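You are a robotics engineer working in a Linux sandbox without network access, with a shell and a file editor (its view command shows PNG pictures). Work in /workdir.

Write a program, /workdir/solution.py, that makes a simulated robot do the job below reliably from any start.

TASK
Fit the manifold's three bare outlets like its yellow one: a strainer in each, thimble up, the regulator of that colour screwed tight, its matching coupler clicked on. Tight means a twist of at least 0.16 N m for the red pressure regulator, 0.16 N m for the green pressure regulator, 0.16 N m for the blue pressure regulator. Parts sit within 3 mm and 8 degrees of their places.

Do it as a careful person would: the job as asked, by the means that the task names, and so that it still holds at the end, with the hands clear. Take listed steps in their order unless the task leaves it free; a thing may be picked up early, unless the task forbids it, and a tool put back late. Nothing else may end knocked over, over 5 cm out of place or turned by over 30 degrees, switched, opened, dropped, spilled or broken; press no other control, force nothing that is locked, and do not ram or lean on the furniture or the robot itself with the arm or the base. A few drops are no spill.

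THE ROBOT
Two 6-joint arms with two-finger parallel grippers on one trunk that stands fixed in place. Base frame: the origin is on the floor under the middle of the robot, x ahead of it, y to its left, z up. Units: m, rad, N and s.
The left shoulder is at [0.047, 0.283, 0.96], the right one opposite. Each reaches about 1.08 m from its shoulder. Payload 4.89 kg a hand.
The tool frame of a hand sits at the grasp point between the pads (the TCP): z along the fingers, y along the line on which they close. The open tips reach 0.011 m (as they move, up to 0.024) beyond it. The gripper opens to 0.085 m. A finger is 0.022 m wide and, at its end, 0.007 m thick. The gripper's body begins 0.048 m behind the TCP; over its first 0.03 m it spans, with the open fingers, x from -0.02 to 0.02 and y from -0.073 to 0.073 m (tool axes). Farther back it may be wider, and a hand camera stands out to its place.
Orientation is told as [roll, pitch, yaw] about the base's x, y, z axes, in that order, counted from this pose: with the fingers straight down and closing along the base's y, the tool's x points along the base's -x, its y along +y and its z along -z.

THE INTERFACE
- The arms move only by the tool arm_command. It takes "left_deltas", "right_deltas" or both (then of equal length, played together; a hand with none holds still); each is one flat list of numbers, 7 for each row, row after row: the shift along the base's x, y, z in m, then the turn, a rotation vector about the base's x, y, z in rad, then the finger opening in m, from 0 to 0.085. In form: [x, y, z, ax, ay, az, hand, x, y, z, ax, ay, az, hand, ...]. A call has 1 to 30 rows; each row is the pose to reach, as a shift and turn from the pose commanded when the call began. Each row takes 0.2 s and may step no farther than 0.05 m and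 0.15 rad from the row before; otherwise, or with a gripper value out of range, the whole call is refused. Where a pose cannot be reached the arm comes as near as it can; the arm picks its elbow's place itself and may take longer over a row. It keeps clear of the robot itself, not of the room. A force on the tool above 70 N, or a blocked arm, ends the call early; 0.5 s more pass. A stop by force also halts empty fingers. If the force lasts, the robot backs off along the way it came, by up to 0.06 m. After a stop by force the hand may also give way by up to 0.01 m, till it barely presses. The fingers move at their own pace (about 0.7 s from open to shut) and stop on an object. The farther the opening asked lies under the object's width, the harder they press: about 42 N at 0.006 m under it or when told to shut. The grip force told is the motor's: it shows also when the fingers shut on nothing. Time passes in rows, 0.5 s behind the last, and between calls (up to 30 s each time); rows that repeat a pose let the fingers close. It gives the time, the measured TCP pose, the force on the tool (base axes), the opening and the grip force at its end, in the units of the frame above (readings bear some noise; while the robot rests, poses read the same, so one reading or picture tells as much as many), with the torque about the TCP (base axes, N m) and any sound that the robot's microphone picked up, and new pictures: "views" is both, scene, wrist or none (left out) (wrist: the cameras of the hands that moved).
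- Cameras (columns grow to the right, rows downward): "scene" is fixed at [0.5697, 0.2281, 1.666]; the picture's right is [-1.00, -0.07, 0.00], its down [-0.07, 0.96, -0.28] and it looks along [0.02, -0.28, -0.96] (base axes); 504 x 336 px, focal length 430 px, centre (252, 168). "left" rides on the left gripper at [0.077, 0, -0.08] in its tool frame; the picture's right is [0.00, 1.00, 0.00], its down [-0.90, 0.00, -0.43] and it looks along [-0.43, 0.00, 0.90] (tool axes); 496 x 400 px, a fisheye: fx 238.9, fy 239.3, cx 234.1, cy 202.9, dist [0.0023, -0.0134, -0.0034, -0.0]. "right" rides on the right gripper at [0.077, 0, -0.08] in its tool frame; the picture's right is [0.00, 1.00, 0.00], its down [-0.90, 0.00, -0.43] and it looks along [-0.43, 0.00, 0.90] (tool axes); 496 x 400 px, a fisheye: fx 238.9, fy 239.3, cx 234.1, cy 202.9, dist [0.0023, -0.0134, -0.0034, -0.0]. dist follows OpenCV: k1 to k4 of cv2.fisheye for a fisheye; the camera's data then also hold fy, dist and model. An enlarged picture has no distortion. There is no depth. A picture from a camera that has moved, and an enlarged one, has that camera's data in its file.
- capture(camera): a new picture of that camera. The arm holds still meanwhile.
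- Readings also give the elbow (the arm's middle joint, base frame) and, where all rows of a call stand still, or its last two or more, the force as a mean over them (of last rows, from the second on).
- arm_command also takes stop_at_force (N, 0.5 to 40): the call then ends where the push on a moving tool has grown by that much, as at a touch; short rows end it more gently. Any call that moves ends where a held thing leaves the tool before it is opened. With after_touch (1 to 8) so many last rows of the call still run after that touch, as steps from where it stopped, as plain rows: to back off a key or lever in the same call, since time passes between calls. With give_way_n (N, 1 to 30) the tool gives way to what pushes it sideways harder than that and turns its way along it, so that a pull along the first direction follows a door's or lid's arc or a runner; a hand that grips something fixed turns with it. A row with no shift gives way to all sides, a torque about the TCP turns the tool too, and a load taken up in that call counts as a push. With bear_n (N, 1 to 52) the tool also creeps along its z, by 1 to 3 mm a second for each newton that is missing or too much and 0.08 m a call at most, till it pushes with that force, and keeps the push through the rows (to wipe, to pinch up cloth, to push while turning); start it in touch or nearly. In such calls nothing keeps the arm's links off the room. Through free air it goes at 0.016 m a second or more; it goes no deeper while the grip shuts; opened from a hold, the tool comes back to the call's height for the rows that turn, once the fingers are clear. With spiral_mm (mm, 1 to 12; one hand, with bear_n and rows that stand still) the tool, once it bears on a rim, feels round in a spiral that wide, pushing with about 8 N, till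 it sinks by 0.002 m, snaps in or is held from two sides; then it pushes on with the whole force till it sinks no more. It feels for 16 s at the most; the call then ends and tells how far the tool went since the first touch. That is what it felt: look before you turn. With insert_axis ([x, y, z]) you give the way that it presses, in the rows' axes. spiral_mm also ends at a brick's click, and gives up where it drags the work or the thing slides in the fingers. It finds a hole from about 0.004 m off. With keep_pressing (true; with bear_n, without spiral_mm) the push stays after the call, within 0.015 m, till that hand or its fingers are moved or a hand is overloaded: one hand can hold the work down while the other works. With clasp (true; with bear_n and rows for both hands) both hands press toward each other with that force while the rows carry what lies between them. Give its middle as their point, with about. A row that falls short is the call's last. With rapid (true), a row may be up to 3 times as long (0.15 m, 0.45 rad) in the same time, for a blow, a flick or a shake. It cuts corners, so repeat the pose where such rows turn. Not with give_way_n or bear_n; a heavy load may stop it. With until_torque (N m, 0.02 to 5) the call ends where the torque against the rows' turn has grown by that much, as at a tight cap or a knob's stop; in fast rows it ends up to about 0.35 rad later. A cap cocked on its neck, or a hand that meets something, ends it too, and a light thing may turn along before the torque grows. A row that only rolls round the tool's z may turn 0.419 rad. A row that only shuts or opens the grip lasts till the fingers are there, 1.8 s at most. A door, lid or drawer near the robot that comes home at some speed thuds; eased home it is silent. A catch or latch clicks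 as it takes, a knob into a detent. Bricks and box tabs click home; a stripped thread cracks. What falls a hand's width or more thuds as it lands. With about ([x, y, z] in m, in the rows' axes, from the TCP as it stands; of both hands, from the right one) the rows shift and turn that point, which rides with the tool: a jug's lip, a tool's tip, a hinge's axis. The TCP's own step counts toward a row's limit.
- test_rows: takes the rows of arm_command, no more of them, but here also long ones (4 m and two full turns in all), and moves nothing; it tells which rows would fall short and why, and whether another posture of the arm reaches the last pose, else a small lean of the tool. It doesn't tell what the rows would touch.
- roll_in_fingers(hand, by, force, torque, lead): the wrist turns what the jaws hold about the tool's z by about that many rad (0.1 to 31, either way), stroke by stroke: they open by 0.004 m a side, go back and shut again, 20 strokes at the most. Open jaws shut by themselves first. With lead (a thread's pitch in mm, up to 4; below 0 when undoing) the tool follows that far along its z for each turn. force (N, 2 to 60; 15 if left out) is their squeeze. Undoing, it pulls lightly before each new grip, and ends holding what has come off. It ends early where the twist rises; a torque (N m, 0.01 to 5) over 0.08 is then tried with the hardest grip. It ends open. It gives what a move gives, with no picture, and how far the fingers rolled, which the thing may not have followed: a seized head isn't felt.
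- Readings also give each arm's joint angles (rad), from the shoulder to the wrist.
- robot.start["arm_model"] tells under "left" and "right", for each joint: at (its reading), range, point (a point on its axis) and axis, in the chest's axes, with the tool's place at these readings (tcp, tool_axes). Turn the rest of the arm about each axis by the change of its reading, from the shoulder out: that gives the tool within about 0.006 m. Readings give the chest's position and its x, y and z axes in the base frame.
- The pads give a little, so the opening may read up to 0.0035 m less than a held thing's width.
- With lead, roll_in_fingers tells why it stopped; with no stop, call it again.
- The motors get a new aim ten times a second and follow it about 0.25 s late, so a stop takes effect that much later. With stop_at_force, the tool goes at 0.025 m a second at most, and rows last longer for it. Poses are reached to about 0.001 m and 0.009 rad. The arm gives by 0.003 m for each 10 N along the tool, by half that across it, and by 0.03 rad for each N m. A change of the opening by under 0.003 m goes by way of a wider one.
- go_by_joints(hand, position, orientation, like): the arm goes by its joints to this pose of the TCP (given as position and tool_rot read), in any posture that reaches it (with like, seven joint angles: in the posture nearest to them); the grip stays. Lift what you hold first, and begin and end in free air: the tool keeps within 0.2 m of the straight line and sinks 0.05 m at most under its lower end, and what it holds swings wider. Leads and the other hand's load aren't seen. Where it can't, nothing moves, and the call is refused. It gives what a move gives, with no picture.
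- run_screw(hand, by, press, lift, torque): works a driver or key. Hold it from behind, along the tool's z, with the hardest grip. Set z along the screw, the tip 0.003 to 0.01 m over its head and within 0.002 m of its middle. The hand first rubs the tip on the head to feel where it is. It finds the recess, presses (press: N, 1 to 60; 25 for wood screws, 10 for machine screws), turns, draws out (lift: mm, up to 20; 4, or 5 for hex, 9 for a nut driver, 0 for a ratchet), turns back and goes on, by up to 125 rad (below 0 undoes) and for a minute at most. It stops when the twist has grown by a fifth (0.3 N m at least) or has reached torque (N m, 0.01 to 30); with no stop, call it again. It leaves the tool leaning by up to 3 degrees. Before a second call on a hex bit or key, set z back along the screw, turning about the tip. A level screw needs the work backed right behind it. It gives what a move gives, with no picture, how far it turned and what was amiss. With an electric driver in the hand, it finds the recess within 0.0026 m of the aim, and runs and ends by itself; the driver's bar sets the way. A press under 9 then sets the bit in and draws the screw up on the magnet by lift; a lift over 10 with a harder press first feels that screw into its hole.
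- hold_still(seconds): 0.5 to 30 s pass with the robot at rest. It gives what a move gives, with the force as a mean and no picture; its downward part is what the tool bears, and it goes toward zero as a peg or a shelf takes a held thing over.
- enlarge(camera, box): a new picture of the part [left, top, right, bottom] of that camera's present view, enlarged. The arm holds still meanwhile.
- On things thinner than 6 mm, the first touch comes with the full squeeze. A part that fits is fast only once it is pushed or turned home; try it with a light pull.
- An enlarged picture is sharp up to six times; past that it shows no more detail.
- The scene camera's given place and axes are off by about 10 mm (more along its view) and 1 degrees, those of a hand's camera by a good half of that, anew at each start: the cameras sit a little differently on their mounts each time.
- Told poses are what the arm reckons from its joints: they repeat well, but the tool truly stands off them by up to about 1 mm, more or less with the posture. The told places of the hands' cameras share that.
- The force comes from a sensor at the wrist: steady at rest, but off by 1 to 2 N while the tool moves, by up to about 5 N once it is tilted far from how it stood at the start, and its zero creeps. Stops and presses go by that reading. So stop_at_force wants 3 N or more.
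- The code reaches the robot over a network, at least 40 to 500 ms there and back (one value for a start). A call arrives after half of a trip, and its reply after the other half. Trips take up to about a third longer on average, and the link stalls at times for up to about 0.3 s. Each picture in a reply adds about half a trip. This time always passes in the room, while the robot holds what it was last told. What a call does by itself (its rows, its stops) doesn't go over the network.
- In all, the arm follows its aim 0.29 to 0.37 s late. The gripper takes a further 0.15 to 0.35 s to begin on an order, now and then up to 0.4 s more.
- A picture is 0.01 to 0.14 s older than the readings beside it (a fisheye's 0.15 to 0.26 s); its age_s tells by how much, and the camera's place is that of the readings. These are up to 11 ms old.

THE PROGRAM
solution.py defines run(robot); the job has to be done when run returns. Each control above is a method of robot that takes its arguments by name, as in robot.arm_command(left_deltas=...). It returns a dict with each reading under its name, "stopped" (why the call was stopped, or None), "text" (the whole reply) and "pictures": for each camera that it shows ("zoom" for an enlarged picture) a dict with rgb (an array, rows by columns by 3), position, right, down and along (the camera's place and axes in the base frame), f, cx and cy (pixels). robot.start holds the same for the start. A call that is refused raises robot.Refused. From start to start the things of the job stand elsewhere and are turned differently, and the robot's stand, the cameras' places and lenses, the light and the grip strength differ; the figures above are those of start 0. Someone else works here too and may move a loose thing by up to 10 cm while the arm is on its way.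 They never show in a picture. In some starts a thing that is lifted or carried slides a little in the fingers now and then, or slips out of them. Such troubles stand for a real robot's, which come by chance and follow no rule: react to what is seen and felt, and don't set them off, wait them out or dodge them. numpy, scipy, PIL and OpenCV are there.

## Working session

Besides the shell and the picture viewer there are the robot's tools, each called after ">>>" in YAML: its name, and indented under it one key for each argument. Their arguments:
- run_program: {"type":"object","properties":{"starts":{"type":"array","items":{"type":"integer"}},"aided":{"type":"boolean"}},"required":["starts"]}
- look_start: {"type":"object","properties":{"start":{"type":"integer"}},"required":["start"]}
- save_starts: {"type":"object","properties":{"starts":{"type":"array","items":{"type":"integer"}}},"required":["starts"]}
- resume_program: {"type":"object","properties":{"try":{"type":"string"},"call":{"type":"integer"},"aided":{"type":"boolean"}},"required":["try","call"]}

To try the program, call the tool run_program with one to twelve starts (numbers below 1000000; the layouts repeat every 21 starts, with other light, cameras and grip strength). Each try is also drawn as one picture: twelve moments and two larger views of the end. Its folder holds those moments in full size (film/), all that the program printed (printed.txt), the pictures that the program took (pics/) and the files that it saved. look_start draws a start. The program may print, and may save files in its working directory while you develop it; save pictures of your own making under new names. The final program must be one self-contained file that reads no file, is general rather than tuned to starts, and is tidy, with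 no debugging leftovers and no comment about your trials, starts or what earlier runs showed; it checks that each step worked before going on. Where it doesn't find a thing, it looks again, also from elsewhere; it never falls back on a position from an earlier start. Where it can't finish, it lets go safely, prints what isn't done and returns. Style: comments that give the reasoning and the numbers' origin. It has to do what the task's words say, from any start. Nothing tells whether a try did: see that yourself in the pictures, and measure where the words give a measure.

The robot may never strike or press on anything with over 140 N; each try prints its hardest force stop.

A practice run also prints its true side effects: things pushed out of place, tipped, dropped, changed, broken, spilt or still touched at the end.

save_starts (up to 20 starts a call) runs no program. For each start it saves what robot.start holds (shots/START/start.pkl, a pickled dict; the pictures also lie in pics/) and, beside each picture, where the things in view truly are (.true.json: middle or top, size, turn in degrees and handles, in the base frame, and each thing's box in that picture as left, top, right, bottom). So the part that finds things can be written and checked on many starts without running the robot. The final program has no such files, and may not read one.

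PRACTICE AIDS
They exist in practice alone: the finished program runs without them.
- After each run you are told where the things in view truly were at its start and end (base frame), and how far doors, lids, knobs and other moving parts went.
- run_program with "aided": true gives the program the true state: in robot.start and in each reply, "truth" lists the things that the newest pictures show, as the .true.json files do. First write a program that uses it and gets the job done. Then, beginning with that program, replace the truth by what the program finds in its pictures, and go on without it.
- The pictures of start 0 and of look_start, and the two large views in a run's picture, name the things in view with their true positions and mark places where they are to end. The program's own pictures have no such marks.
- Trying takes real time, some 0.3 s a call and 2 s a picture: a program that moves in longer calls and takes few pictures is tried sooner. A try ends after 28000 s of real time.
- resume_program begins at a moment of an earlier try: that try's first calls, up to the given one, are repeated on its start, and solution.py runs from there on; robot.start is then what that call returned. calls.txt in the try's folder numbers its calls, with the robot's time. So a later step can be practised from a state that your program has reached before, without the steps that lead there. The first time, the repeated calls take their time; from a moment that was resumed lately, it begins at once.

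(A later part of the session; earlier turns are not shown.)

>>> run_program:
  starts: [36,39,40,41,42,43,44,45,46,47,48,49]

```text
start 36: the program ran to its end; ended at 954 s after 438 calls; force stops 0; side effects: none; picture: runs/027_start36/film.png
truly, at the start (base frame, m): thimble strainer middle [0.906, -0.222, 0.731], turned -79.0 degrees; thimble strainer middle [0.836, -0.04, 0.731], turned 61.0 degrees; thimble strainer middle [0.776, -0.22, 0.731], turned -165.0 degrees; red pressure regulator middle [0.69, 0.07, 0.752], turned 150.0 degrees; red hose coupler middle [0.856, 0.159, 0.744], turned 163.0 degrees; green pressure regulator middle [0.748, -0.16, 0.752], turned -124.0 degrees; green hose coupler middle [0.709, -0.087, 0.744], turned 166.0 degrees; blue pressure regulator middle [0.801, 0.044, 0.752], turned 110.0 degrees; blue hose coupler middle [0.724, -0.246, 0.744], turned -112.0 degrees
truly, at the end (base frame, m): red pressure regulator middle [0.875, -0.024, 0.809], turned -165.0 degrees; red hose coupler middle [0.875, -0.024, 0.846], turned 130.0 degrees; green pressure regulator middle [0.875, -0.096, 0.809], turned -125.0 degrees; green hose coupler middle [0.875, -0.096, 0.846], turned 166.0 degrees; blue pressure regulator middle [0.875, -0.168, 0.809], turned 117.0 degrees; blue hose coupler middle [0.875, -0.168, 0.846], turned -111.0 degrees
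[865] Setting the coupler on the red outlet: the part slipped out of the fingers.
[878] The coupler for the red outlet: no coupler stands on the outlet.
[953] end, real seconds 1092 cpu 24

start 39: the program ran to its end; ended at 557 s after 349 calls; force stops 0; side effects: none; picture: runs/027_start39/film.png
truly, at the start (base frame, m): thimble strainer middle [0.417, 0.135, 0.731], turned -54.0 degrees; thimble strainer middle [0.598, -0.225, 0.731], turned -156.0 degrees; thimble strainer middle [0.531, -0.068, 0.731], turned -86.0 degrees; red pressure regulator middle [0.501, -0.238, 0.752], turned -22.0 degrees; red hose coupler middle [0.542, 0.198, 0.744], turned -26.0 degrees; green pressure regulator middle [0.506, -0.132, 0.752], turned 51.0 degrees; green hose coupler middle [0.54, -0.009, 0.744], turned 87.0 degrees; blue pressure regulator middle [0.642, 0.121, 0.752], turned -100.0 degrees; blue hose coupler middle [0.493, 0.115, 0.744], turned -63.0 degrees; measuring jug middle [0.78, -0.23, 0.792], turned 70.0 degrees; sealed battery No. 2 middle [0.71, -0.08, 0.77], turned -93.0 degrees; red array lead middle [0.69, 0.507, 0.723]; terminal screwdriver middle [0.797, 0.613, 0.732], turned 2.0 degrees; isolator switch middle [0.915, 0.522, 0.794], turned to 0.0 degrees (shut 0.0, open 90.0); P+ fork lug middle [0.725, 0.645, 0.724], turned 113.0 degrees; sponge middle [0.86, -0.06, 0.736]
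truly, at the end (base frame, m): thimble strainer middle [0.575, 0.026, 0.793], turned -83.0 degrees; thimble strainer middle [0.576, -0.118, 0.793], turned -156.0 degrees; thimble strainer middle [0.574, -0.046, 0.793], turned -65.0 degrees; red pressure regulator middle [0.575, 0.026, 0.809], turned -67.0 degrees; red hose coupler middle [0.575, 0.026, 0.846], turned -12.0 degrees; green pressure regulator middle [0.575, -0.046, 0.809], turned 51.0 degrees; green hose coupler middle [0.575, -0.046, 0.846], turned 87.0 degrees; blue pressure regulator middle [0.575, -0.118, 0.809], turned -110.0 degrees; blue hose coupler middle [0.575, -0.118, 0.846], turned -64.0 degrees; red array lead middle [0.69, 0.507, 0.723]
truly, parts that move: isolator switch turns from 0 (shut) to 90 (open) degrees: 0 at the start, 0 to 0 on the way, 0 at the end
[556] end, real seconds 712 cpu 26

start 40: the program ran to its end; ended at 641 s after 363 calls; force stops 0; side effects: none; picture: runs/027_start40/film.png
truly, at the start (base frame, m): thimble strainer middle [0.787, 0.27, 0.731], turned -45.0 degrees; thimble strainer middle [0.681, 0.32, 0.731], turned -137.0 degrees; thimble strainer middle [0.89, -0.185, 0.731], turned 68.0 degrees; red pressure regulator middle [0.869, -0.115, 0.752], turned 96.0 degrees; red hose coupler middle [0.842, 0.303, 0.744], turned -2.0 degrees; green pressure regulator middle [0.86, 0.061, 0.752], turned 74.0 degrees; green hose coupler middle [0.782, 0.018, 0.744], turned -26.0 degrees; blue pressure regulator middle [0.718, 0.028, 0.752], turned 14.0 degrees; blue hose coupler middle [0.667, 0.107, 0.744], turned 102.0 degrees
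truly, at the end (base frame, m): thimble strainer middle [0.825, 0.003, 0.793], turned -45.0 degrees; thimble strainer middle [0.825, 0.076, 0.793], turned -167.0 degrees; thimble strainer middle [0.825, -0.068, 0.793], turned 12.0 degrees; red pressure regulator middle [0.825, 0.076, 0.809], turned 141.0 degrees; red hose coupler middle [0.825, 0.076, 0.846], turned -2.0 degrees; green pressure regulator middle [0.825, 0.004, 0.809], turned 81.0 degrees; green hose coupler middle [0.825, 0.004, 0.846], turned -26.0 degrees; blue pressure regulator middle [0.825, -0.068, 0.809], turned 13.0 degrees; blue hose coupler middle [0.825, -0.068, 0.846], turned 102.0 degrees
[79] The strainer for the blue outlet: the part is no longer where it was.
[641] end, real seconds 776 cpu 25

start 41: the program ran to its end; ended at 570 s after 397 calls; force stops 0; side effects: none; picture: runs/027_start41/film.png
truly, at the start (base frame, m): thimble strainer middle [0.478, -0.093, 0.731], turned 110.0 degrees; thimble strainer middle [0.609, 0.248, 0.731], turned -126.0 degrees; thimble strainer middle [0.614, -0.046, 0.731], turned -169.0 degrees; red pressure regulator middle [0.428, -0.103, 0.752], turned -23.0 degrees; red hose coupler middle [0.533, 0.07, 0.744], turned -41.0 degrees; green pressure regulator middle [0.521, 0.279, 0.752], turned 147.0 degrees; green hose coupler middle [0.652, 0.141, 0.744], turned -98.0 degrees; blue pressure regulator middle [0.446, 0.018, 0.752], turned 164.0 degrees; blue hose coupler middle [0.545, -0.083, 0.744], turned -135.0 degrees; sealed battery No. 1 middle [0.73, 0.2, 0.77], turned -86.0 degrees; measuring jug middle [0.78, -0.13, 0.792], turned 70.0 degrees; sealed battery No. 2 middle [0.71, 0.02, 0.77], turned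 -93.0 degrees; tape measure middle [0.85, 0.2, 0.753], turned -60.0 degrees
truly, at the end (base frame, m): thimble strainer middle [0.575, 0.054, 0.793], turned 110.0 degrees; thimble strainer middle [0.575, 0.126, 0.793], turned -162.0 degrees; thimble strainer middle [0.614, -0.046, 0.731], turned -169.0 degrees; red pressure regulator middle [0.575, 0.126, 0.809], turned 22.0 degrees; red hose coupler middle [0.575, 0.126, 0.846], turned -33.0 degrees; green pressure regulator middle [0.575, 0.054, 0.809], turned 147.0 degrees; green hose coupler middle [0.575, 0.054, 0.846], turned -83.0 degrees; blue pressure regulator middle [0.446, 0.018, 0.752], turned 164.0 degrees; blue hose coupler middle [0.545, -0.083, 0.744], turned -135.0 degrees
[153] The strainer for the blue outlet: the part is no longer where it was.
[219] The strainer for the blue outlet: the part is no longer where it was.
[256] The strainer for the blue outlet: there is no room to get at it.
[259] The strainer for the blue outlet: there is no room to get at it.
[261] The strainer for the blue outlet: there is no room to get at it.
[262] The strainer for the blue outlet: there is no room to get at it.
[569] Not done on the blue outlet: strainer, regulator, tightening, coupler, clicking.
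[569] end, real seconds 770 cpu 41

start 42: the program ran to its end; ended at 662 s after 363 calls; force stops 0; side effects: none; picture: runs/027_start42/film.png
truly, at the start (base frame, m): thimble strainer middle [0.686, 0.245, 0.731], turned 5.0 degrees; thimble strainer middle [0.742, 0.016, 0.731], turned -27.0 degrees; thimble strainer middle [0.605, 0.153, 0.731], turned -29.0 degrees; red pressure regulator middle [0.617, -0.134, 0.752], turned -59.0 degrees; red hose coupler middle [0.691, 0.17, 0.744], turned 37.0 degrees; green pressure regulator middle [0.694, -0.044, 0.752], turned -22.0 degrees; green hose coupler middle [0.62, -0.207, 0.744], turned 42.0 degrees; blue pressure regulator middle [0.634, 0.02, 0.752], turned -19.0 degrees; blue hose coupler middle [0.706, 0.105, 0.744], turned -174.0 degrees
truly, at the end (base frame, m): thimble strainer middle [0.775, 0.026, 0.793], turned 36.0 degrees; thimble strainer middle [0.775, -0.119, 0.793], turned -26.0 degrees; thimble strainer middle [0.776, -0.046, 0.793], turned -30.0 degrees; red pressure regulator middle [0.775, 0.026, 0.809], turned -14.0 degrees; red hose coupler middle [0.775, 0.026, 0.846], turned 53.0 degrees; green pressure regulator middle [0.775, -0.046, 0.809], turned -22.0 degrees; green hose coupler middle [0.775, -0.046, 0.846], turned 42.0 degrees; blue pressure regulator middle [0.775, -0.118, 0.809], turned -3.0 degrees; blue hose coupler middle [0.775, -0.118, 0.846], turned -174.0 degrees
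[661] end, real seconds 805 cpu 23

start 43: the program ran to its end; ended at 601 s after 349 calls; force stops 0; side effects: none; picture: runs/027_start43/film.png
truly, at the start (base frame, m): thimble strainer middle [0.658, 0.245, 0.731], turned -40.0 degrees; thimble strainer middle [0.73, 0.246, 0.731], turned -66.0 degrees; thimble strainer middle [0.889, -0.104, 0.731], turned 152.0 degrees; red pressure regulator middle [0.75, 0.104, 0.752], turned -5.0 degrees; red hose coupler middle [0.853, 0.254, 0.744], turned 122.0 degrees; green pressure regulator middle [0.738, 0.011, 0.752], turned -40.0 degrees; green hose coupler middle [0.743, -0.1, 0.744], turned 149.0 degrees; blue pressure regulator middle [0.885, 0.071, 0.752], turned -6.0 degrees; blue hose coupler middle [0.685, -0.113, 0.744], turned 144.0 degrees
truly, at the end (base frame, m): thimble strainer middle [0.824, 0.054, 0.793], turned -41.0 degrees; thimble strainer middle [0.825, 0.126, 0.793], turned -96.0 degrees; thimble strainer middle [0.825, -0.019, 0.793], turned 153.0 degrees; red pressure regulator middle [0.825, 0.126, 0.809], turned -43.0 degrees; red hose coupler middle [0.825, 0.126, 0.846], turned 92.0 degrees; green pressure regulator middle [0.825, 0.054, 0.809], turned -40.0 degrees; green hose coupler middle [0.825, 0.054, 0.846], turned 148.0 degrees; blue pressure regulator middle [0.825, -0.018, 0.809], turned 24.0 degrees; blue hose coupler middle [0.825, -0.018, 0.846], turned 144.0 degrees
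[600] end, real seconds 756 cpu 21

start 44: the program ran to its end; ended at 1160 s after 609 calls; force stops 0; side effects: none; picture: runs/027_start44/film.png
truly, at the start (base frame, m): thimble strainer middle [0.812, 0.297, 0.731], turned 22.0 degrees; thimble strainer middle [0.789, -0.098, 0.731], turned -26.0 degrees; thimble strainer middle [0.735, -0.144, 0.731], turned -125.0 degrees; red pressure regulator middle [0.746, 0.095, 0.752], turned 68.0 degrees; red hose coupler middle [0.769, -0.026, 0.744], turned 102.0 degrees; green pressure regulator middle [0.872, 0.198, 0.752], turned -118.0 degrees; green hose coupler middle [0.853, -0.184, 0.744], turned 86.0 degrees; blue pressure regulator middle [0.938, 0.174, 0.752], turned -81.0 degrees; blue hose coupler middle [0.886, -0.035, 0.744], turned 89.0 degrees
truly, at the end (base frame, m): thimble strainer middle [0.925, 0.026, 0.793], turned 37.0 degrees; thimble strainer middle [0.925, -0.119, 0.793], turned -127.0 degrees; red pressure regulator middle [0.925, 0.026, 0.809], turned 6.0 degrees; red hose coupler middle [0.925, 0.026, 0.846], turned 118.0 degrees; green pressure regulator middle [0.925, -0.046, 0.809], turned -119.0 degrees; green hose coupler middle [0.925, -0.046, 0.846], turned 85.0 degrees; blue pressure regulator middle [0.925, -0.118, 0.809], turned 24.0 degrees; blue hose coupler middle [0.925, -0.118, 0.846], turned 100.0 degrees
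[411] The regulator for the red outlet: the strainer does not sit true.
[1160] end, real seconds 1164 cpu 30

start 45: the program ran to its end; ended at 627 s after 370 calls; force stops 0; side effects: none; picture: runs/027_start45/film.png
truly, at the start (base frame, m): thimble strainer middle [0.698, -0.187, 0.731], turned -93.0 degrees; thimble strainer middle [0.638, 0.118, 0.731], turned 112.0 degrees; thimble strainer middle [0.656, -0.214, 0.731], turned -130.0 degrees; red pressure regulator middle [0.605, -0.145, 0.752], turned -133.0 degrees; red hose coupler middle [0.763, 0.241, 0.744], turned 130.0 degrees; green pressure regulator middle [0.586, -0.028, 0.752], turned -71.0 degrees; green hose coupler middle [0.585, -0.232, 0.744], turned -35.0 degrees; blue pressure regulator middle [0.764, -0.09, 0.752], turned -12.0 degrees; blue hose coupler middle [0.679, -0.064, 0.744], turned -50.0 degrees
truly, at the end (base frame, m): thimble strainer middle [0.725, -0.096, 0.793], turned -97.0 degrees; thimble strainer middle [0.725, -0.024, 0.793], turned 79.0 degrees; thimble strainer middle [0.725, -0.168, 0.793], turned -131.0 degrees; red pressure regulator middle [0.725, -0.024, 0.809], turned -178.0 degrees; red hose coupler middle [0.725, -0.024, 0.846], turned 130.0 degrees; green pressure regulator middle [0.725, -0.096, 0.809], turned -71.0 degrees; green hose coupler middle [0.725, -0.096, 0.846], turned -35.0 degrees; blue pressure regulator middle [0.725, -0.168, 0.809], turned 27.0 degrees; blue hose coupler middle [0.725, -0.168, 0.846], turned -57.0 degrees
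[627] end, real seconds 847 cpu 26

start 46: the program ran to its end; ended at 611 s after 394 calls; force stops 0; side effects: none; picture: runs/027_start46/film.png
truly, at the start (base frame, m): thimble strainer middle [0.61, -0.23, 0.731], turned -133.0 degrees; thimble strainer middle [0.633, 0.01, 0.731], turned -9.0 degrees; thimble strainer middle [0.663, -0.073, 0.731], turned 75.0 degrees; red pressure regulator middle [0.688, -0.309, 0.752], turned 24.0 degrees; red hose coupler middle [0.71, 0.237, 0.744], turned 51.0 degrees; green pressure regulator middle [0.671, 0.307, 0.752], turned 29.0 degrees; green hose coupler middle [0.762, -0.068, 0.744], turned -13.0 degrees; blue pressure regulator middle [0.592, 0.15, 0.752], turned 68.0 degrees; blue hose coupler middle [0.592, -0.077, 0.744], turned -5.0 degrees
truly, at the end (base frame, m): red pressure regulator middle [0.725, -0.024, 0.809], turned -22.0 degrees; red hose coupler middle [0.725, -0.024, 0.846], turned 50.0 degrees; green pressure regulator middle [0.725, -0.096, 0.809], turned 29.0 degrees; green hose coupler middle [0.725, -0.096, 0.846], turned -14.0 degrees; blue pressure regulator middle [0.725, -0.168, 0.809], turned 38.0 degrees; blue hose coupler middle [0.725, -0.168, 0.846], turned -5.0 degrees
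[611] end, real seconds 834 cpu 29

start 47: the program ran to its end; ended at 651 s after 365 calls; force stops 0; side effects: none; picture: runs/027_start47/film.png
truly, at the start (base frame, m): thimble strainer middle [0.823, -0.196, 0.731], turned -179.0 degrees; thimble strainer middle [0.897, 0.208, 0.731], turned 61.0 degrees; thimble strainer middle [0.774, -0.157, 0.731], turned 45.0 degrees; red pressure regulator middle [0.86, -0.092, 0.752], turned -133.0 degrees; red hose coupler middle [0.727, 0.366, 0.744], turned -25.0 degrees; green pressure regulator middle [0.724, 0.197, 0.752], turned 105.0 degrees; green hose coupler middle [0.656, -0.139, 0.744], turned -112.0 degrees; blue pressure regulator middle [0.772, 0.07, 0.752], turned -4.0 degrees; blue hose coupler middle [0.728, -0.092, 0.744], turned -127.0 degrees
truly, at the end (base frame, m): thimble strainer middle [0.825, -0.067, 0.793], turned -179.0 degrees; thimble strainer middle [0.825, 0.076, 0.793], turned 32.0 degrees; thimble strainer middle [0.825, 0.004, 0.793], turned 45.0 degrees; red pressure regulator middle [0.825, 0.076, 0.809], turned 122.0 degrees; red hose coupler middle [0.825, 0.076, 0.846], turned -25.0 degrees; green pressure regulator middle [0.825, 0.004, 0.809], turned 105.0 degrees; green hose coupler middle [0.825, 0.004, 0.846], turned -106.0 degrees; blue pressure regulator middle [0.825, -0.068, 0.809], turned 19.0 degrees; blue hose coupler middle [0.825, -0.068, 0.846], turned -127.0 degrees
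[651] end, real seconds 814 cpu 23

start 48: the program ran to its end; ended at 583 s after 353 calls; force stops 0; side effects: none; picture: runs/027_start48/film.png
truly, at the start (base frame, m): thimble strainer middle [0.728, -0.31, 0.731], turned -152.0 degrees; thimble strainer middle [0.711, -0.146, 0.731], turned 73.0 degrees; thimble strainer middle [0.753, -0.175, 0.731], turned 84.0 degrees; red pressure regulator middle [0.659, -0.174, 0.752], turned 171.0 degrees; red hose coupler middle [0.747, 0.107, 0.744], turned -143.0 degrees; green pressure regulator middle [0.763, -0.113, 0.752], turned 131.0 degrees; green hose coupler middle [0.723, -0.36, 0.744], turned 98.0 degrees; blue pressure regulator middle [0.686, -0.24, 0.752], turned 135.0 degrees; blue hose coupler middle [0.638, -0.372, 0.744], turned -109.0 degrees
truly, at the end (base frame, m): thimble strainer middle [0.825, -0.218, 0.793], turned 171.0 degrees; thimble strainer middle [0.825, -0.074, 0.793], turned 103.0 degrees; thimble strainer middle [0.824, -0.146, 0.793], turned 46.0 degrees; red pressure regulator middle [0.825, -0.074, 0.809], turned -145.0 degrees; red hose coupler middle [0.825, -0.074, 0.846], turned -142.0 degrees; green pressure regulator middle [0.825, -0.146, 0.809], turned 131.0 degrees; green hose coupler middle [0.825, -0.146, 0.846], turned 106.0 degrees; blue pressure regulator middle [0.825, -0.218, 0.809], turned 105.0 degrees; blue hose coupler middle [0.825, -0.218, 0.846], turned -108.0 degrees
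[583] end, real seconds 784 cpu 21

start 49: the program ran to its end; ended at 623 s after 357 calls; force stops 0; side effects: none; picture: runs/027_start49/film.png
truly, at the start (base frame, m): thimble strainer middle [0.662, -0.159, 0.731], turned -32.0 degrees; thimble strainer middle [0.732, -0.275, 0.731], turned 99.0 degrees; thimble strainer middle [0.761, -0.043, 0.731], turned 38.0 degrees; red pressure regulator middle [0.79, -0.153, 0.752], turned -15.0 degrees; red hose coupler middle [0.731, 0.006, 0.744], turned 26.0 degrees; green pressure regulator middle [0.659, 0.241, 0.752], turned 140.0 degrees; green hose coupler middle [0.757, 0.122, 0.744], turned 130.0 degrees; blue pressure regulator middle [0.866, -0.013, 0.752], turned -27.0 degrees; blue hose coupler middle [0.712, -0.098, 0.744], turned -80.0 degrees
truly, at the end (base frame, m): thimble strainer middle [0.825, -0.119, 0.793], turned -40.0 degrees; thimble strainer middle [0.825, -0.046, 0.793], turned 101.0 degrees; thimble strainer middle [0.825, 0.025, 0.793], turned 76.0 degrees; red pressure regulator middle [0.825, 0.026, 0.809], turned -67.0 degrees; red hose coupler middle [0.825, 0.026, 0.846], turned 26.0 degrees; green pressure regulator middle [0.825, -0.046, 0.809], turned 139.0 degrees; green hose coupler middle [0.825, -0.046, 0.846], turned 130.0 degrees; blue pressure regulator middle [0.825, -0.118, 0.809], turned -26.0 degrees; blue hose coupler middle [0.825, -0.118, 0.846], turned -79.0 degrees
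[115] The strainer for the green outlet: the fingers did not close on the part.
[623] end, real seconds 767 cpu 23
```

```bash
cd /workdir; wc -l dev/p*.py solution.py; cat dev/build.sh; cat dev/lg.sh; dev/lg.sh 027_start41 | cut -c1-220 | head -150
```

```text
   446 dev/p1_see.py
   340 dev/p2_hand.py
    99 dev/p3_bench.py
   679 dev/p4_job.py
    14 dev/p5_run.py
  1764 solution.py
  3342 total
#!/bin/bash
cd /workdir/dev
cat p1_see.py p2_hand.py p3_bench.py p4_job.py p5_run.py > core.py
if [ "$1" = final ]; then cp core.py ../solution.py; else cat core.py debug.py $1 > ../solution.py; fi
python3 -m pyflakes core.py 2>/dev/null; python3 -c "import runpy; runpy.run_path('../solution.py')" && wc -l core.py
#!/bin/bash
# brief log
sed -e 's/: the force on the tool changed by as much as was asked; the commanded pose now lies on the row.s line, as far along as the tool got//; s/: the torque grew by the amount asked; the commanded pose is now the measured one//; s/np.float64(\(-\?[0-9]*\.[0-9][0-9]\)[0-9]*)/\1/g; s/ (left hand)//; s/ (right hand)//; s/stop_at_force/saf/; s/ \[\]//g' runs/$1/log.txt
[   0.0 #0] manifold 0.19 [('yellow', array([0.56 , 0.212, 0.787])), ('blue', array([ 0.56 , -0.004,  0.787]))]
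[   4.8 #3] manifold 0.85 [('yellow', array([0.576, 0.196, 0.787])), ('blue', array([ 0.576, -0.02 ,  0.787]))]
[  21.6 #16]    cal pic 6 red c0.89 s0.76 d[-0.  -0.1 -0.2] | green c0.93 s0.76 d[-0.2 -0.3  0.2] | blue c0.95 s0.84 d[-0.2 -0.2  0.2]
[  21.6 #16]    cal pic 8 red c0.86 s0.67 d[ 0.  -0.5  0.8] | green c0.93 s0.73 d[-0.  -0.2  0.5] | blue c0.92 s0.87 d[-0.1 -0.1  0.8]
[  21.6 #16]    cal pic 10 red c0.90 s0.77 d[-0.4 -1.6  1.3] | green c0.92 s0.71 d[-0.1 -0.5  0.7] | blue c0.90 s0.73 d[0.1 0.1 0.2]
[  21.6 #16]    cal pic 12 red c0.93 s0.82 d[ 0.   0.  -0.3] | green c0.92 s0.84 d[ 0.1  0.  -0.2] | blue c0.94 s0.89 d[-0.1  0.1  0. ]
[  21.6 #16]    cal pic 14 red c0.90 s0.77 d[-0.1  0.2  0.4] | green c0.93 s0.86 d[-0.1  0.4  0.4] | blue c0.90 s0.82 d[ 0.2 -0.7 -0.7]
[  21.6 #16]    cal pic 16 red c0.90 s0.82 d[ 0.2 -0.  -0.1] | green c0.94 s0.78 d[ 0.2 -0.  -0. ] | blue c0.92 s0.80 d[ 0.1 -0.2 -0.3]
[  21.6 #16] calibrated left mount [ 0.2 -7.2 -8.6 -0.2 -2.9 -1.5] bias [0. 0. 0.] middle [0.5749 0.0901 0.7869] gains [0.9854 1.     1.0267]
[  25.6 #20]    exam pic 20 green regulator [520.7 279.4 719.9] ax s0.82 c0.95 d[-0.1 -0.   0. ] | green coupler [527.1 272.  719.9] ax s0.13 c0.70 d[-1.1  0.9 -0. ]
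[  25.6 #20] look left gr(521,279)
[  25.6 #22]    exam pic 22 red strainer [716.3 440.6 730.3] ax[-0.66  0.74 -0.16] s0.33 c0.75 d[ 7.7  2.7 -0.2] | red strainer [698.1 439.  730.4] ax[ 0.25 -0.95 -0.2 ] s0.33 c0.72 d[-7.1 -4.6 -0. ] | red strainer [684.
[  25.6 #23]    exam pic 23 red strainer [781.7 399.1 730.8] ax[-0.39  0.87 -0.31] s0.27 c0.61 d[3.2 0.6 0.4] | red strainer [787.  382.7 731.5] ax[-0.12 -0.86 -0.49] s0.24 c0.60 d[ 9.2 -2.5  1. ] | red strainer [788.1 4
[  25.6 #24]    exam pic 24 red strainer [608.9 248.6 719.9] ax s0.61 c0.83 d[-0.5  0.5 -0. ] | red coupler [613.4 245.1 719.9] ax s0.06 c0.47 d[-0.9 -1.8 -0. ] | red regulator [598.3 246.3 719.9] ax s0.03 c0.32 d[-0.3 -
[  25.6 #24] look left gr(521,279); rs(609,249)
[  31.3 #28]    exam pic 28 red coupler [533.1  70.3 719.9] ax s0.79 c0.94 d[-0.7  0.8  0. ] | red strainer [531.1  74.5 719.9] ax s0.21 c0.67 d[-0.5  0.9 -0. ] | red regulator [533.5  73.7 719.9] ax s0.14 c0.62 d[-0.  -
[  31.3 #29]    exam pic 29 blue regulator [446.   17.3 719.9] ax s0.80 c0.92 d[-1.  -7.6 -0. ] | blue coupler [444.    3.  719.9] ax s0.13 c0.74 d[ 0.4 -9.5 -0. ]
[  31.3 #29] look left gr(521,279); rs(609,249); rc(533,70); br(446,17)
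[  31.3 #31]    exam pic 31 green coupler [651.8 141.7 719.9] ax s0.71 c0.93 d[-1.3  0.3 -0. ] | green regulator [636.4 144.9 719.9] ax s0.08 c0.61 d[-1.5  0.5 -0. ]
[  31.3 #31] look left gr(521,279); rs(609,249); rc(533,70); br(446,17); gc(652,142)
[  35.0 #35]    exam pic 35 red regulator [ 428.4 -103.5  719.9] ax s0.77 c0.95 d[-0.   0.5 -0. ] | red coupler [ 424.9 -113.1  719.9] ax s0.12 c0.72 d[-1.   0.7 -0. ] | red strainer [ 421.8 -101.8  719.9] ax s0.09 c0.58
[  35.0 #36]    exam pic 36 blue coupler [545.3 -83.  719.9] ax s0.75 c0.88 d[-1.   0.7 -0. ] | blue regulator [539.  -76.3 719.9] ax s0.10 c0.54 d[-1.8  2.2  0. ]
[  35.0 #37]    exam pic 37 red strainer [478.6 -93.  719.9] ax s0.63 c0.85 d[-0.6  0.5 -0. ] | red coupler [480.5 -97.9 719.9] ax s0.06 c0.49 d[-0.6 -0.   0. ] | red regulator [478.1 -97.3 719.9] ax s0.03 c0.32 d[ 0.8 -
[  35.0 #37] look left gr(521,279); rs(609,249); rc(533,70); br(446,17); gc(652,142); rr(428,-104); bc(545,-83); rs(479,-93)
[  35.0 #38] look left gr(521,279); rs(609,249); rc(533,70); br(446,17); gc(652,142); rr(428,-104); bc(545,-83); rs(479,-93)
[  59.0 #52]    cal pic 42 red c0.90 s0.73 d[ 0.2 -0.1 -0.5] | green c0.89 s0.77 d[ 0.2 -0.1 -0.3] | blue c0.93 s0.85 d[ 0.2 -0.2 -0.2]
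[  59.0 #52]    cal pic 44 red c0.89 s0.67 d[-0.1 -0.5  0.4] | green c0.89 s0.69 d[-0.1 -0.1 -0.2] | blue c0.92 s0.84 d[-0.  -0.  -0.3]
[  59.0 #52]    cal pic 46 red c0.90 s0.76 d[-0.4 -2.1  1.8] | green c0.92 s0.73 d[0.1 0.  0. ] | blue c0.92 s0.78 d[-0.1 -0.2  0.3]
[  59.0 #52]    cal pic 48 red c0.93 s0.87 d[-0.6 -0.   0.5] | green c0.91 s0.83 d[ 0.   0.1 -0. ] | blue c0.94 s0.85 d[-0.2  0.1  0.3]
[  59.0 #52]    cal pic 50 red c0.94 s0.85 d[ 0.2 -0.1 -0.5] | green c0.90 s0.81 d[-0.   0.4  0.3] | blue c0.90 s0.80 d[ 0.1 -0.6 -0.6]
[  59.0 #52]    cal pic 52 red c0.91 s0.80 d[-0.1 -0.1 -0.1] | green c0.90 s0.78 d[-0.  -0.2 -0.7] | blue c0.91 s0.81 d[-0.1 -0.3 -0.4]
[  59.0 #52] calibrated right mount [ 3.7  3.6 -2.9  0.6 -1.2 -2. ] bias [ 0.6 -0.   1.1] middle [0.5749 0.0901 0.7869] gains [1.0158 1.     0.997 ]
[  63.0 #55] look right gr(521,279); rs(609,249); rc(533,70); br(446,17); gc(652,142); rr(428,-104); bc(545,-83); rs(479,-93)
[  63.0 #56] look right gr(521,279); rs(609,249); rc(533,70); br(446,17); gc(652,142); rr(428,-104); bc(545,-83); rs(479,-93)
[  63.0 #56] === FIT red strainer [478.6 -93.  719.9] ax s0.63 -> green right cost 0.0 h8 tilt 0.00 aside 0 yaws 0.00 0.00
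[  63.0 #56] == pick ['red strainer [478.6 -93.  719.9] ax s0.63', 'right cost 0.0 h8 tilt 0.00 aside 0 yaws 0.00 0.00']
[  66.3 #58] look right gr(521,279); rs(609,249); rc(533,70); br(446,17); gc(652,142); rr(428,-104); bc(545,-83); rs(479,-93)
[  66.3 #59]    close pic 59 red strainer [478.1 -92.6 719.9] ax s0.80 c0.91 d[-0.5  0.4  0. ]
[  70.5 #61]     {'saf': 6} -> None [0.4789, -0.0929, 0.7528] F [0.26, 0.1, -0.13] T [-0.05, -0.02, 0.0] w 0.0239
[  72.2 #62]    held [ 0.0117  0.     31.6491] [ 0.005  0.    -1.   ] w 0.0132 32.0
[  72.2 #62] == insert ['right', 'green', 0.00]
[  75.1 #63] == check_load ['right']
[  75.1 #64]    held [ 0.0117  0.     31.6491] [ 0.005  0.    -1.   ] w 0.0132
[  75.1 #65]    close pic 65 green outlet [574.8  54.2 787.1] ax s0.82 c0.94 d[-0.2  0.1  0.2]
[  78.6 #67]    settled [ 0.1909 -0.0792 -0.1     0.0226 -3.9998 -2.7074]
[  80.2 #68]     {'saf': 6} -> stopped in row 5 [0.5756, 0.0544, 0.8145] F [0.0, 0.0, 0.5] T [0.0, -0.02, 0.01] w 0.0132
[  80.2 #68]    let go at red strainer [574.7  54.4 781.7] ax s0.63 F [0.  0.  0.5]
[  81.8 #69] == review ['strainer', 'green']
[  83.5 #71]    close pic 71 red strainer [575.   54.4 781.8] ax[0.02 0.   1.  ] s0.69 c0.84 d[-0.   0.3  0. ]
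[  83.5 #71] === FIT red strainer [608.9 248.6 719.9] ax s0.61 -> red right cost 1.4 h8 tilt -0.10 aside 0 yaws 0.27 -0.39
[  83.5 #71] == pick ['red strainer [608.9 248.6 719.9] ax s0.61', 'right cost 1.4 h8 tilt -0.10 aside 0 yaws 0.27 -0.39']
[  87.6 #73] look right gr(521,279); rs(609,249); rc(533,70); br(446,17); gc(652,142); rr(428,-104); bc(545,-83)
[  87.6 #74]    close pic 74 red strainer [608.  248.5 719.9] ax s0.76 c0.84 d[-0.8 -0.1 -0. ]
[  91.8 #76]     {'saf': 6} -> None [0.611, 0.249, 0.7547] F [-0.22, 0.47, 0.4] T [-0.09, -0.06, 0.03] w 0.0239
[  93.5 #77]    held [-1.1176 -0.     32.7053] [ 0.1028  0.     -0.9947] w 0.0132 31.3
[  93.5 #77] == insert ['right', 'red', -0.38]
[  97.4 #78] == check_load ['right']
[  97.4 #79]    held [-1.1448  0.     32.9789] [ 0.1028 -0.     -0.9947] w 0.0132
[  97.4 #80]    close pic 80 red outlet [574.7 126.1 786.8] ax s0.91 c0.97 d[ 0.   0.  -0.1]
[  99.2 #81]    settled [-0.1352  0.3592  0.2731  6.4414 -2.6439  1.8738]
[ 100.8 #82]     {'saf': 6} -> stopped in row 5 [0.5772, 0.1249, 0.8154] F [1.0, 0.5, -0.1] T [-0.07, 0.1, 0.02] w 0.0132
[ 100.8 #82]    let go at red strainer [574.5 126.  781.4] ax s0.78 F [ 1.   0.5 -0.1]
[ 102.5 #83] == review ['strainer', 'red']
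[ 104.6 #85]    close pic 85 red strainer [574.  126.7 781.8] ax[ 0.02 -0.01  1.  ] s0.71 c0.85 d[-0.7  0.6  0. ]
[ 104.6 #85] == search [(<<run_path>.Shape object at 0x7f3e0eeb8590>, 'red')]
[ 112.7 #89] look left gr(521,279); rc(533,70); br(446,17); gc(652,142); rr(428,-104); bc(545,-83)
[ 112.7 #90] look left gr(521,279); rc(533,70); br(446,17); gc(652,142); rr(428,-104); bc(545,-83)
[ 115.5 #93] look left gr(521,279); rc(533,70); br(446,17); gc(652,142); rr(428,-104); bc(545,-83)
[ 115.5 #95]    exam pic 95 red strainer [780.8 400.9 730.6] ax[-0.3   0.92 -0.24] s0.35 c0.58 d[2.6 7.9 0.1] | red strainer [780.7 396.5 730.9] ax[-0.56  0.76 -0.33] s0.30 c0.63 d[2.8 0.1 0.4] | red strainer [780.4 396.
[ 115.5 #95] look left gr(521,279); rc(533,70); br(446,17); gc(652,142); rr(428,-104); bc(545,-83)
[ 123.4 #99] look right gr(521,279); rc(533,70); br(446,17); gc(652,142); rr(428,-104); bc(545,-83)
[ 123.4 #100] look right gr(521,279); rc(533,70); br(446,17); gc(652,142); rr(428,-104); bc(545,-83)
[ 129.6 #104] look left gr(521,279); rc(533,70); br(446,17); gc(652,142); rr(428,-104); bc(545,-83)
[ 129.6 #106]    exam pic 106 red strainer [659.7 497.7 719.9] ax s0.16 c0.62 d[ 0.6  0.4 -0. ] | red strainer [647.1 487.8 729.8] ax[ 1.    0.04 -0.02] s0.15 c0.52 d[-6.1  5.2 -0.6] | red strainer [646.7 488.9 730.1] ax
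[ 129.6 #107]    exam pic 107 red strainer [781.2 387.7 730.8] ax[-0.4  -0.87 -0.3 ] s0.22 c0.60 d[ 2.5 -0.1  0.3] | red strainer [782.7 390.5 719.9] ax s0.20 c0.60 d[-1.9 -0.6 -0. ] | red strainer [781.6 386.9 730.2] ax
[ 129.6 #107] look left gr(521,279); rc(533,70); br(446,17); gc(652,142); rr(428,-104); bc(545,-83)
[ 137.3 #112]    exam pic 112 blue regulator [ 341.7 -403.9  719.9] ax s0.06 c0.39 d[-7.2 -5.5 -0. ] | blue coupler [ 344.1 -416.7  719.9] ax s0.04 c0.37 d[-0.  -6.4 -0. ]
[ 137.3 #112] look right gr(521,279); rc(533,70); br(446,17); gc(652,142); rr(428,-104); bc(545,-83)
[ 137.3 #113] look right gr(521,279); rc(533,70); br(446,17); gc(652,142); rr(428,-104); bc(545,-83)
[ 145.3 #117] look left gr(521,279); br(446,17); gc(652,142); rr(428,-104); bc(545,-83)
[ 145.3 #119]    exam pic 119 red strainer [775.9 221.7 730.4] ax[ 0.96  0.2  -0.18] s0.27 c0.77 d[-0.2 -1.2 -0.1] | red strainer [776.  220.4 730.1] ax[ 0.86  0.49 -0.11] s0.27 c0.79 d[ 0.3 -2.3 -0.3] | red strainer [77
[ 145.3 #120]    exam pic 120 red strainer [744.5 -26.9 730.5] ax[ 0.11  0.97 -0.21] s0.28 c0.84 d[-0.6  0.5  0. ] | red strainer [744.4 -26.9 730.5] ax[ 0.12  0.97 -0.2 ] s0.26 c0.77 d[-0.3  1.1  0. ] | red strainer [74
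[ 145.3 #121]    exam pic 121 red strainer [614.4 -45.8 719.9] ax s0.58 c0.66 d[0.3 0.  0. ] | red coupler [611.  -49.2 719.9] ax s0.06 c0.41 d[-0.1 -0.4 -0. ] | red regulator [616.4 -50.4 719.9] ax s0.00 c0.22 d[0. 0. 0
[ 145.3 #121] look left gr(521,279); br(446,17); gc(652,142); rr(428,-104); bc(545,-83); rs(614,-46)
[ 145.3 #121] === FIT red strainer [614.4 -45.8 719.9] ax s0.58 -> blue left cost 1.0 h8 tilt -0.10 aside 0 yaws 0.00 0.00
[ 145.3 #121] == pick ['red strainer [614.4 -45.8 719.9] ax s0.58', 'left cost 1.0 h8 tilt -0.10 aside 0 yaws 0.00 0.00']
[ 153.3 #123] look left gr(521,279); br(446,17); gc(652,142); rr(428,-104); bc(545,-83)
[ 153.3 #123] TROUBLE in pick the part is no longer where it was
[ 153.3 #123] TROUBLE in pick the part is no longer where it was
[ 153.3 #123] TROUBLE in fit the part is no longer where it was
[ 153.3 #123] PRINT The strainer for the blue outlet: the part is no longer where it was.
[ 153.3 #123] == recover
[ 155.2 #124] == search [(<<run_path>.Shape object at 0x7f3e0eeb8590>, 'red')]
[ 163.4 #129]    exam pic 129 red coupler [532.6  70.  719.9] ax s0.62 c0.79 d[-0.4 -1.5 -0. ] | red strainer [528.7  66.5 719.9] ax s0.17 c0.66 d[ 0.5 -4.2 -0. ] | red regulator [532.2  68.4 719.9] ax s0.13 c0.49 d[-0.5
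[ 163.4 #129] look right gr(521,279); br(446,17); gc(652,142); rr(428,-104); bc(545,-83); rc(533,70)
[ 163.4 #131]    exam pic 131 red strainer [778.1 -12.3 730.5] ax[ 0.07 -0.97 -0.22] s0.25 c0.80 d[1.6 0.4 0.1] | red strainer [773.2  -9.9 729.4] ax[0.99 0.04 0.1 ] s0.20 c0.79 d[-0.5 -0.1 -1. ] | red strainer [778.1 -1
[ 163.4 #131] look right gr(521,279); br(446,17); gc(652,142); rr(428,-104); bc(545,-83); rc(533,70)
[ 167.0 #134] look right gr(521,279); br(446,17); gc(652,142); rr(428,-104); bc(545,-83); rc(533,70)
[ 167.0 #135] look right gr(521,279); br(446,17); gc(652,142); rr(428,-104); bc(545,-83); rc(533,70)
[ 174.2 #139] look left gr(521,279); br(446,17); gc(652,142); rr(428,-104); bc(545,-83); rc(533,70)
[ 174.2 #140] look left gr(521,279); br(446,17); gc(652,142); rr(428,-104); bc(545,-83); rc(533,70)
[ 180.6 #145]    exam pic 145 blue regulator [ 342.2 -403.9  719.9] ax s0.05 c0.40 d[-7.6 -6.3 -0. ] | blue coupler [ 338.  -415.9  719.9] ax s0.05 c0.37 d[-6.9 -5.8 -0. ]
[ 180.6 #145] look right gr(521,279); br(446,17); gc(652,142); rr(428,-104); bc(545,-83); rc(533,70)
[ 180.6 #146] look right gr(521,279); br(446,17); gc(652,142); rr(428,-104); bc(545,-83); rc(533,70)
[ 186.9 #150] look left gr(521,279); br(446,17); gc(652,142); rr(428,-104); bc(545,-83); rc(533,70)
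[ 186.9 #152]    exam pic 152 red strainer [782.7 401.6 730.5] ax[-0.25  0.95 -0.2 ] s0.31 c0.55 d[ 4.8  8.5 -0. ] | red strainer [780.1 395.6 731. ] ax[-0.63  0.69 -0.35] s0.26 c0.61 d[ 2.5 -0.2  0.5] | red strainer [77
[ 186.9 #152] look left gr(521,279); br(446,17); gc(652,142); rr(428,-104); bc(545,-83); rc(533,70)
[ 190.6 #155] look left gr(521,279); br(446,17); gc(652,142); rr(428,-104); bc(545,-83); rc(533,70)
[ 190.6 #157]    exam pic 157 red strainer [649.2 487.2 730.3] ax[ 0.79  0.59 -0.17] s0.16 c0.52 d[-4.7  6.1 -0.1] | red strainer [646.8 488.  729.8] ax[ 0.99  0.17 -0.01] s0.15 c0.51 d[-6.7  6.1 -0.7] | red strainer [66
[ 190.6 #158]    exam pic 158 red strainer [780.6 388.5 730.8] ax[-0.37 -0.88 -0.31] s0.25 c0.60 d[-0.1  2.   0.4] | red strainer [788.3 404.9 731.1] ax[-0.24  0.89 -0.38] s0.23 c0.58 d[8.7 3.1 0.6] | red strainer [782.4
[ 190.6 #158] look left gr(521,279); br(446,17); gc(652,142); rr(428,-104); bc(545,-83); rc(533,70)
[ 200.7 #163]    exam pic 163 red strainer [613.9 -45.6 719.9] ax s0.62 c0.75 d[ 0.4 -0.5 -0. ] | red coupler [608.2 -44.7 719.9] ax s0.08 c0.44 d[-0.7 -2.  -0. ] | red regulator [608.7 -45.9 719.9] ax s0.00 c0.29 d[0. 0
[ 200.7 #163] look right gr(521,279); br(446,17); gc(652,142); rr(428,-104); bc(545,-83); rc(533,70); rs(614,-46)
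[ 200.7 #165]    exam pic 165 red strainer [729.5  24.9 731.1] ax[-0.05 -0.92 -0.39] s0.29 c0.77 d[0.4 2.4 0.7] | red strainer [727.4  28.7 730.9] ax[-0.93  0.2  -0.32] s0.23 c0.81 d[0.2 0.4 0.4] | red strainer [728.   2
[ 200.7 #165] look right gr(521,279); br(446,17); gc(652,142); rr(428,-104); bc(545,-83); rc(533,70)
[ 211.7 #169] look left gr(521,279); br(446,17); gc(652,142); rr(428,-104); bc(545,-83)
[ 211.7 #171]    exam pic 171 red strainer [776.  221.5 730.4] ax[ 0.96  0.21 -0.18] s0.26 c0.77 d[ 0.2 -1.3 -0.1] | red strainer [776.  222.  730.5] ax[ 0.98  0.08 -0.2 ] s0.25 c0.73 d[-0.3 -1.8 -0. ] | red strainer [77
[ 211.7 #172]    exam pic 172 red strainer [745.3 -27.1 730.5] ax[ 0.07  0.97 -0.22] s0.26 c0.83 d[-0.1  0.1  0.1] | red strainer [744.7 -27.  730.5] ax[ 0.11  0.97 -0.2 ] s0.25 c0.77 d[-0.3  0.7 -0. ] | red strainer [74
[ 211.7 #173]    exam pic 173 red strainer [614.7 -46.  719.9] ax s0.53 c0.66 d[-0.2  0.3  0. ] | red coupler [611.5 -49.3 719.9] ax s0.07 c0.40 d[-0.5  0.2 -0. ] | red regulator [615.5 -50.4 719.9] ax s0.00 c0.21 d[0. 0
[ 211.7 #173] look left gr(521,279); br(446,17); gc(652,142); rr(428,-104); bc(545,-83); rs(615,-46)
[ 211.7 #173] === FIT red strainer [614.7 -46.  719.9] ax s0.53 -> blue left cost 1.0 h8 tilt -0.10 aside 0 yaws 0.00 0.00
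[ 211.7 #173] == pick ['red strainer [614.7 -46.  719.9] ax s0.53', 'left cost 1.0 h8 tilt -0.10 aside 0 yaws 0.00 0.00']
[ 219.8 #175] look left gr(521,279); br(446,17); gc(652,142); rr(428,-104); bc(545,-83)
[ 219.8 #175] TROUBLE in pick the part is no longer where it was
[ 219.8 #175] TROUBLE in pick the part is no longer where it was
[ 219.8 #175] TROUBLE in fit the part is no longer where it was
[ 219.8 #175] PRINT The strainer for the blue outlet: the part is no longer where it was.
[ 219.8 #175] == recover
[ 221.7 #176] == search [(<<run_path>.Shape object at 0x7f3e0eeb8590>, 'red')]
[ 230.1 #181]    exam pic 181 red coupler [532.5  69.8 719.9] ax s0.62 c0.78 d[-0.6 -1.3 -0. ] | red strainer [528.2  68.3 719.9] ax s0.17 c0.66 d[-0.7 -0.7 -0. ] | red regulator [532.3  66.7 719.9] ax s0.09 c0.48 d[ 0.2
[ 230.1 #181] look right gr(521,279); br(446,17); gc(652,142); rr(428,-104); bc(545,-83); rc(533,70)
[ 230.1 #183]    exam pic 183 red strainer [774.9 -12.4 730.6] ax[ 0.04 -0.97 -0.24] s0.22 c0.81 d[-0.3  0.   0.1] | red strainer [777.8 -12.5 730.5] ax[ 0.07 -0.97 -0.22] s0.22 c0.74 d[1.8 0.6 0.1] | red strainer [773. 
[ 230.1 #183] look right gr(521,279); br(446,17); gc(652,142); rr(428,-104); bc(545,-83); rc(533,70)
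[ 233.4 #186] look right gr(521,279); br(446,17); gc(652,142); rr(428,-104); bc(545,-83); rc(533,70)
[ 233.4 #188]    exam pic 188 red strainer [777.2 -12.4 730.6] ax[ 0.04 -0.97 -0.24] s0.22 c0.81 d[ 3.  -0.   0.1] | red strainer [773.2  -8.4 730. ] ax[ 0.2   0.98 -0.08] s0.21 c0.72 d[-1.6  0.5 -0.4] | red strainer [77
[ 233.4 #188] look right gr(521,279); br(446,17); gc(652,142); rr(428,-104); bc(545,-83); rc(533,70)
[ 236.7 #191] look right gr(521,279); br(446,17); gc(652,142); rr(428,-104); bc(545,-83); rc(533,70)
[ 236.7 #192] look right gr(521,279); br(446,17); gc(652,142); rr(428,-104); bc(545,-83); rc(533,70)
[ 243.9 #196] look left gr(521,279); br(446,17); gc(652,142); rr(428,-104); bc(545,-83); rc(533,70)
[ 243.9 #197] look left gr(521,279); br(446,17); gc(652,142); rr(428,-104); bc(545,-83); rc(533,70)
[ 250.3 #202]    exam pic 202 blue regulator [ 341.5 -404.1  719.9] ax s0.05 c0.38 d[-7.6 -6.2 -0. ] | blue coupler [ 337.5 -415.9  719.9] ax s0.05 c0.36 d[-6.3 -6.1 -0. ]
[ 250.3 #202] look right gr(521,279); br(446,17); gc(652,142); rr(428,-104); bc(545,-83); rc(533,70)
[ 250.3 #203] look right gr(521,279); br(446,17); gc(652,142); rr(428,-104); bc(545,-83); rc(533,70)
[ 256.6 #207] look left gr(521,279); br(446,17); gc(652,142); rr(428,-104); bc(545,-83); rc(533,70)
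[ 256.6 #209]    exam pic 209 red strainer [781.9 401.6 730.5] ax[-0.27  0.94 -0.21] s0.42 c0.65 d[3.6 8.5 0. ] | red strainer [783.3 400.1 730.3] ax[-0.49  0.86 -0.15] s0.30 c0.68 d[ 4.1  5.4 -0.2] | red strainer [780.7
[ 256.6 #209] look left gr(521,279); br(446,17); gc(652,142); rr(428,-104); bc(545,-83); rc(533,70); rs(782,402)
[ 256.6 #209] == relay ['red strainer [781.9 401.6 730.5] ax[-0.27  0.94 -0.21] s0.42']
[ 256.6 #209] TROUBLE in relay there is no room to get at it
[ 256.6 #209] PRINT The strainer for the blue outlet: there is no room to get at it.
[ 256.6 #209] == recover
```

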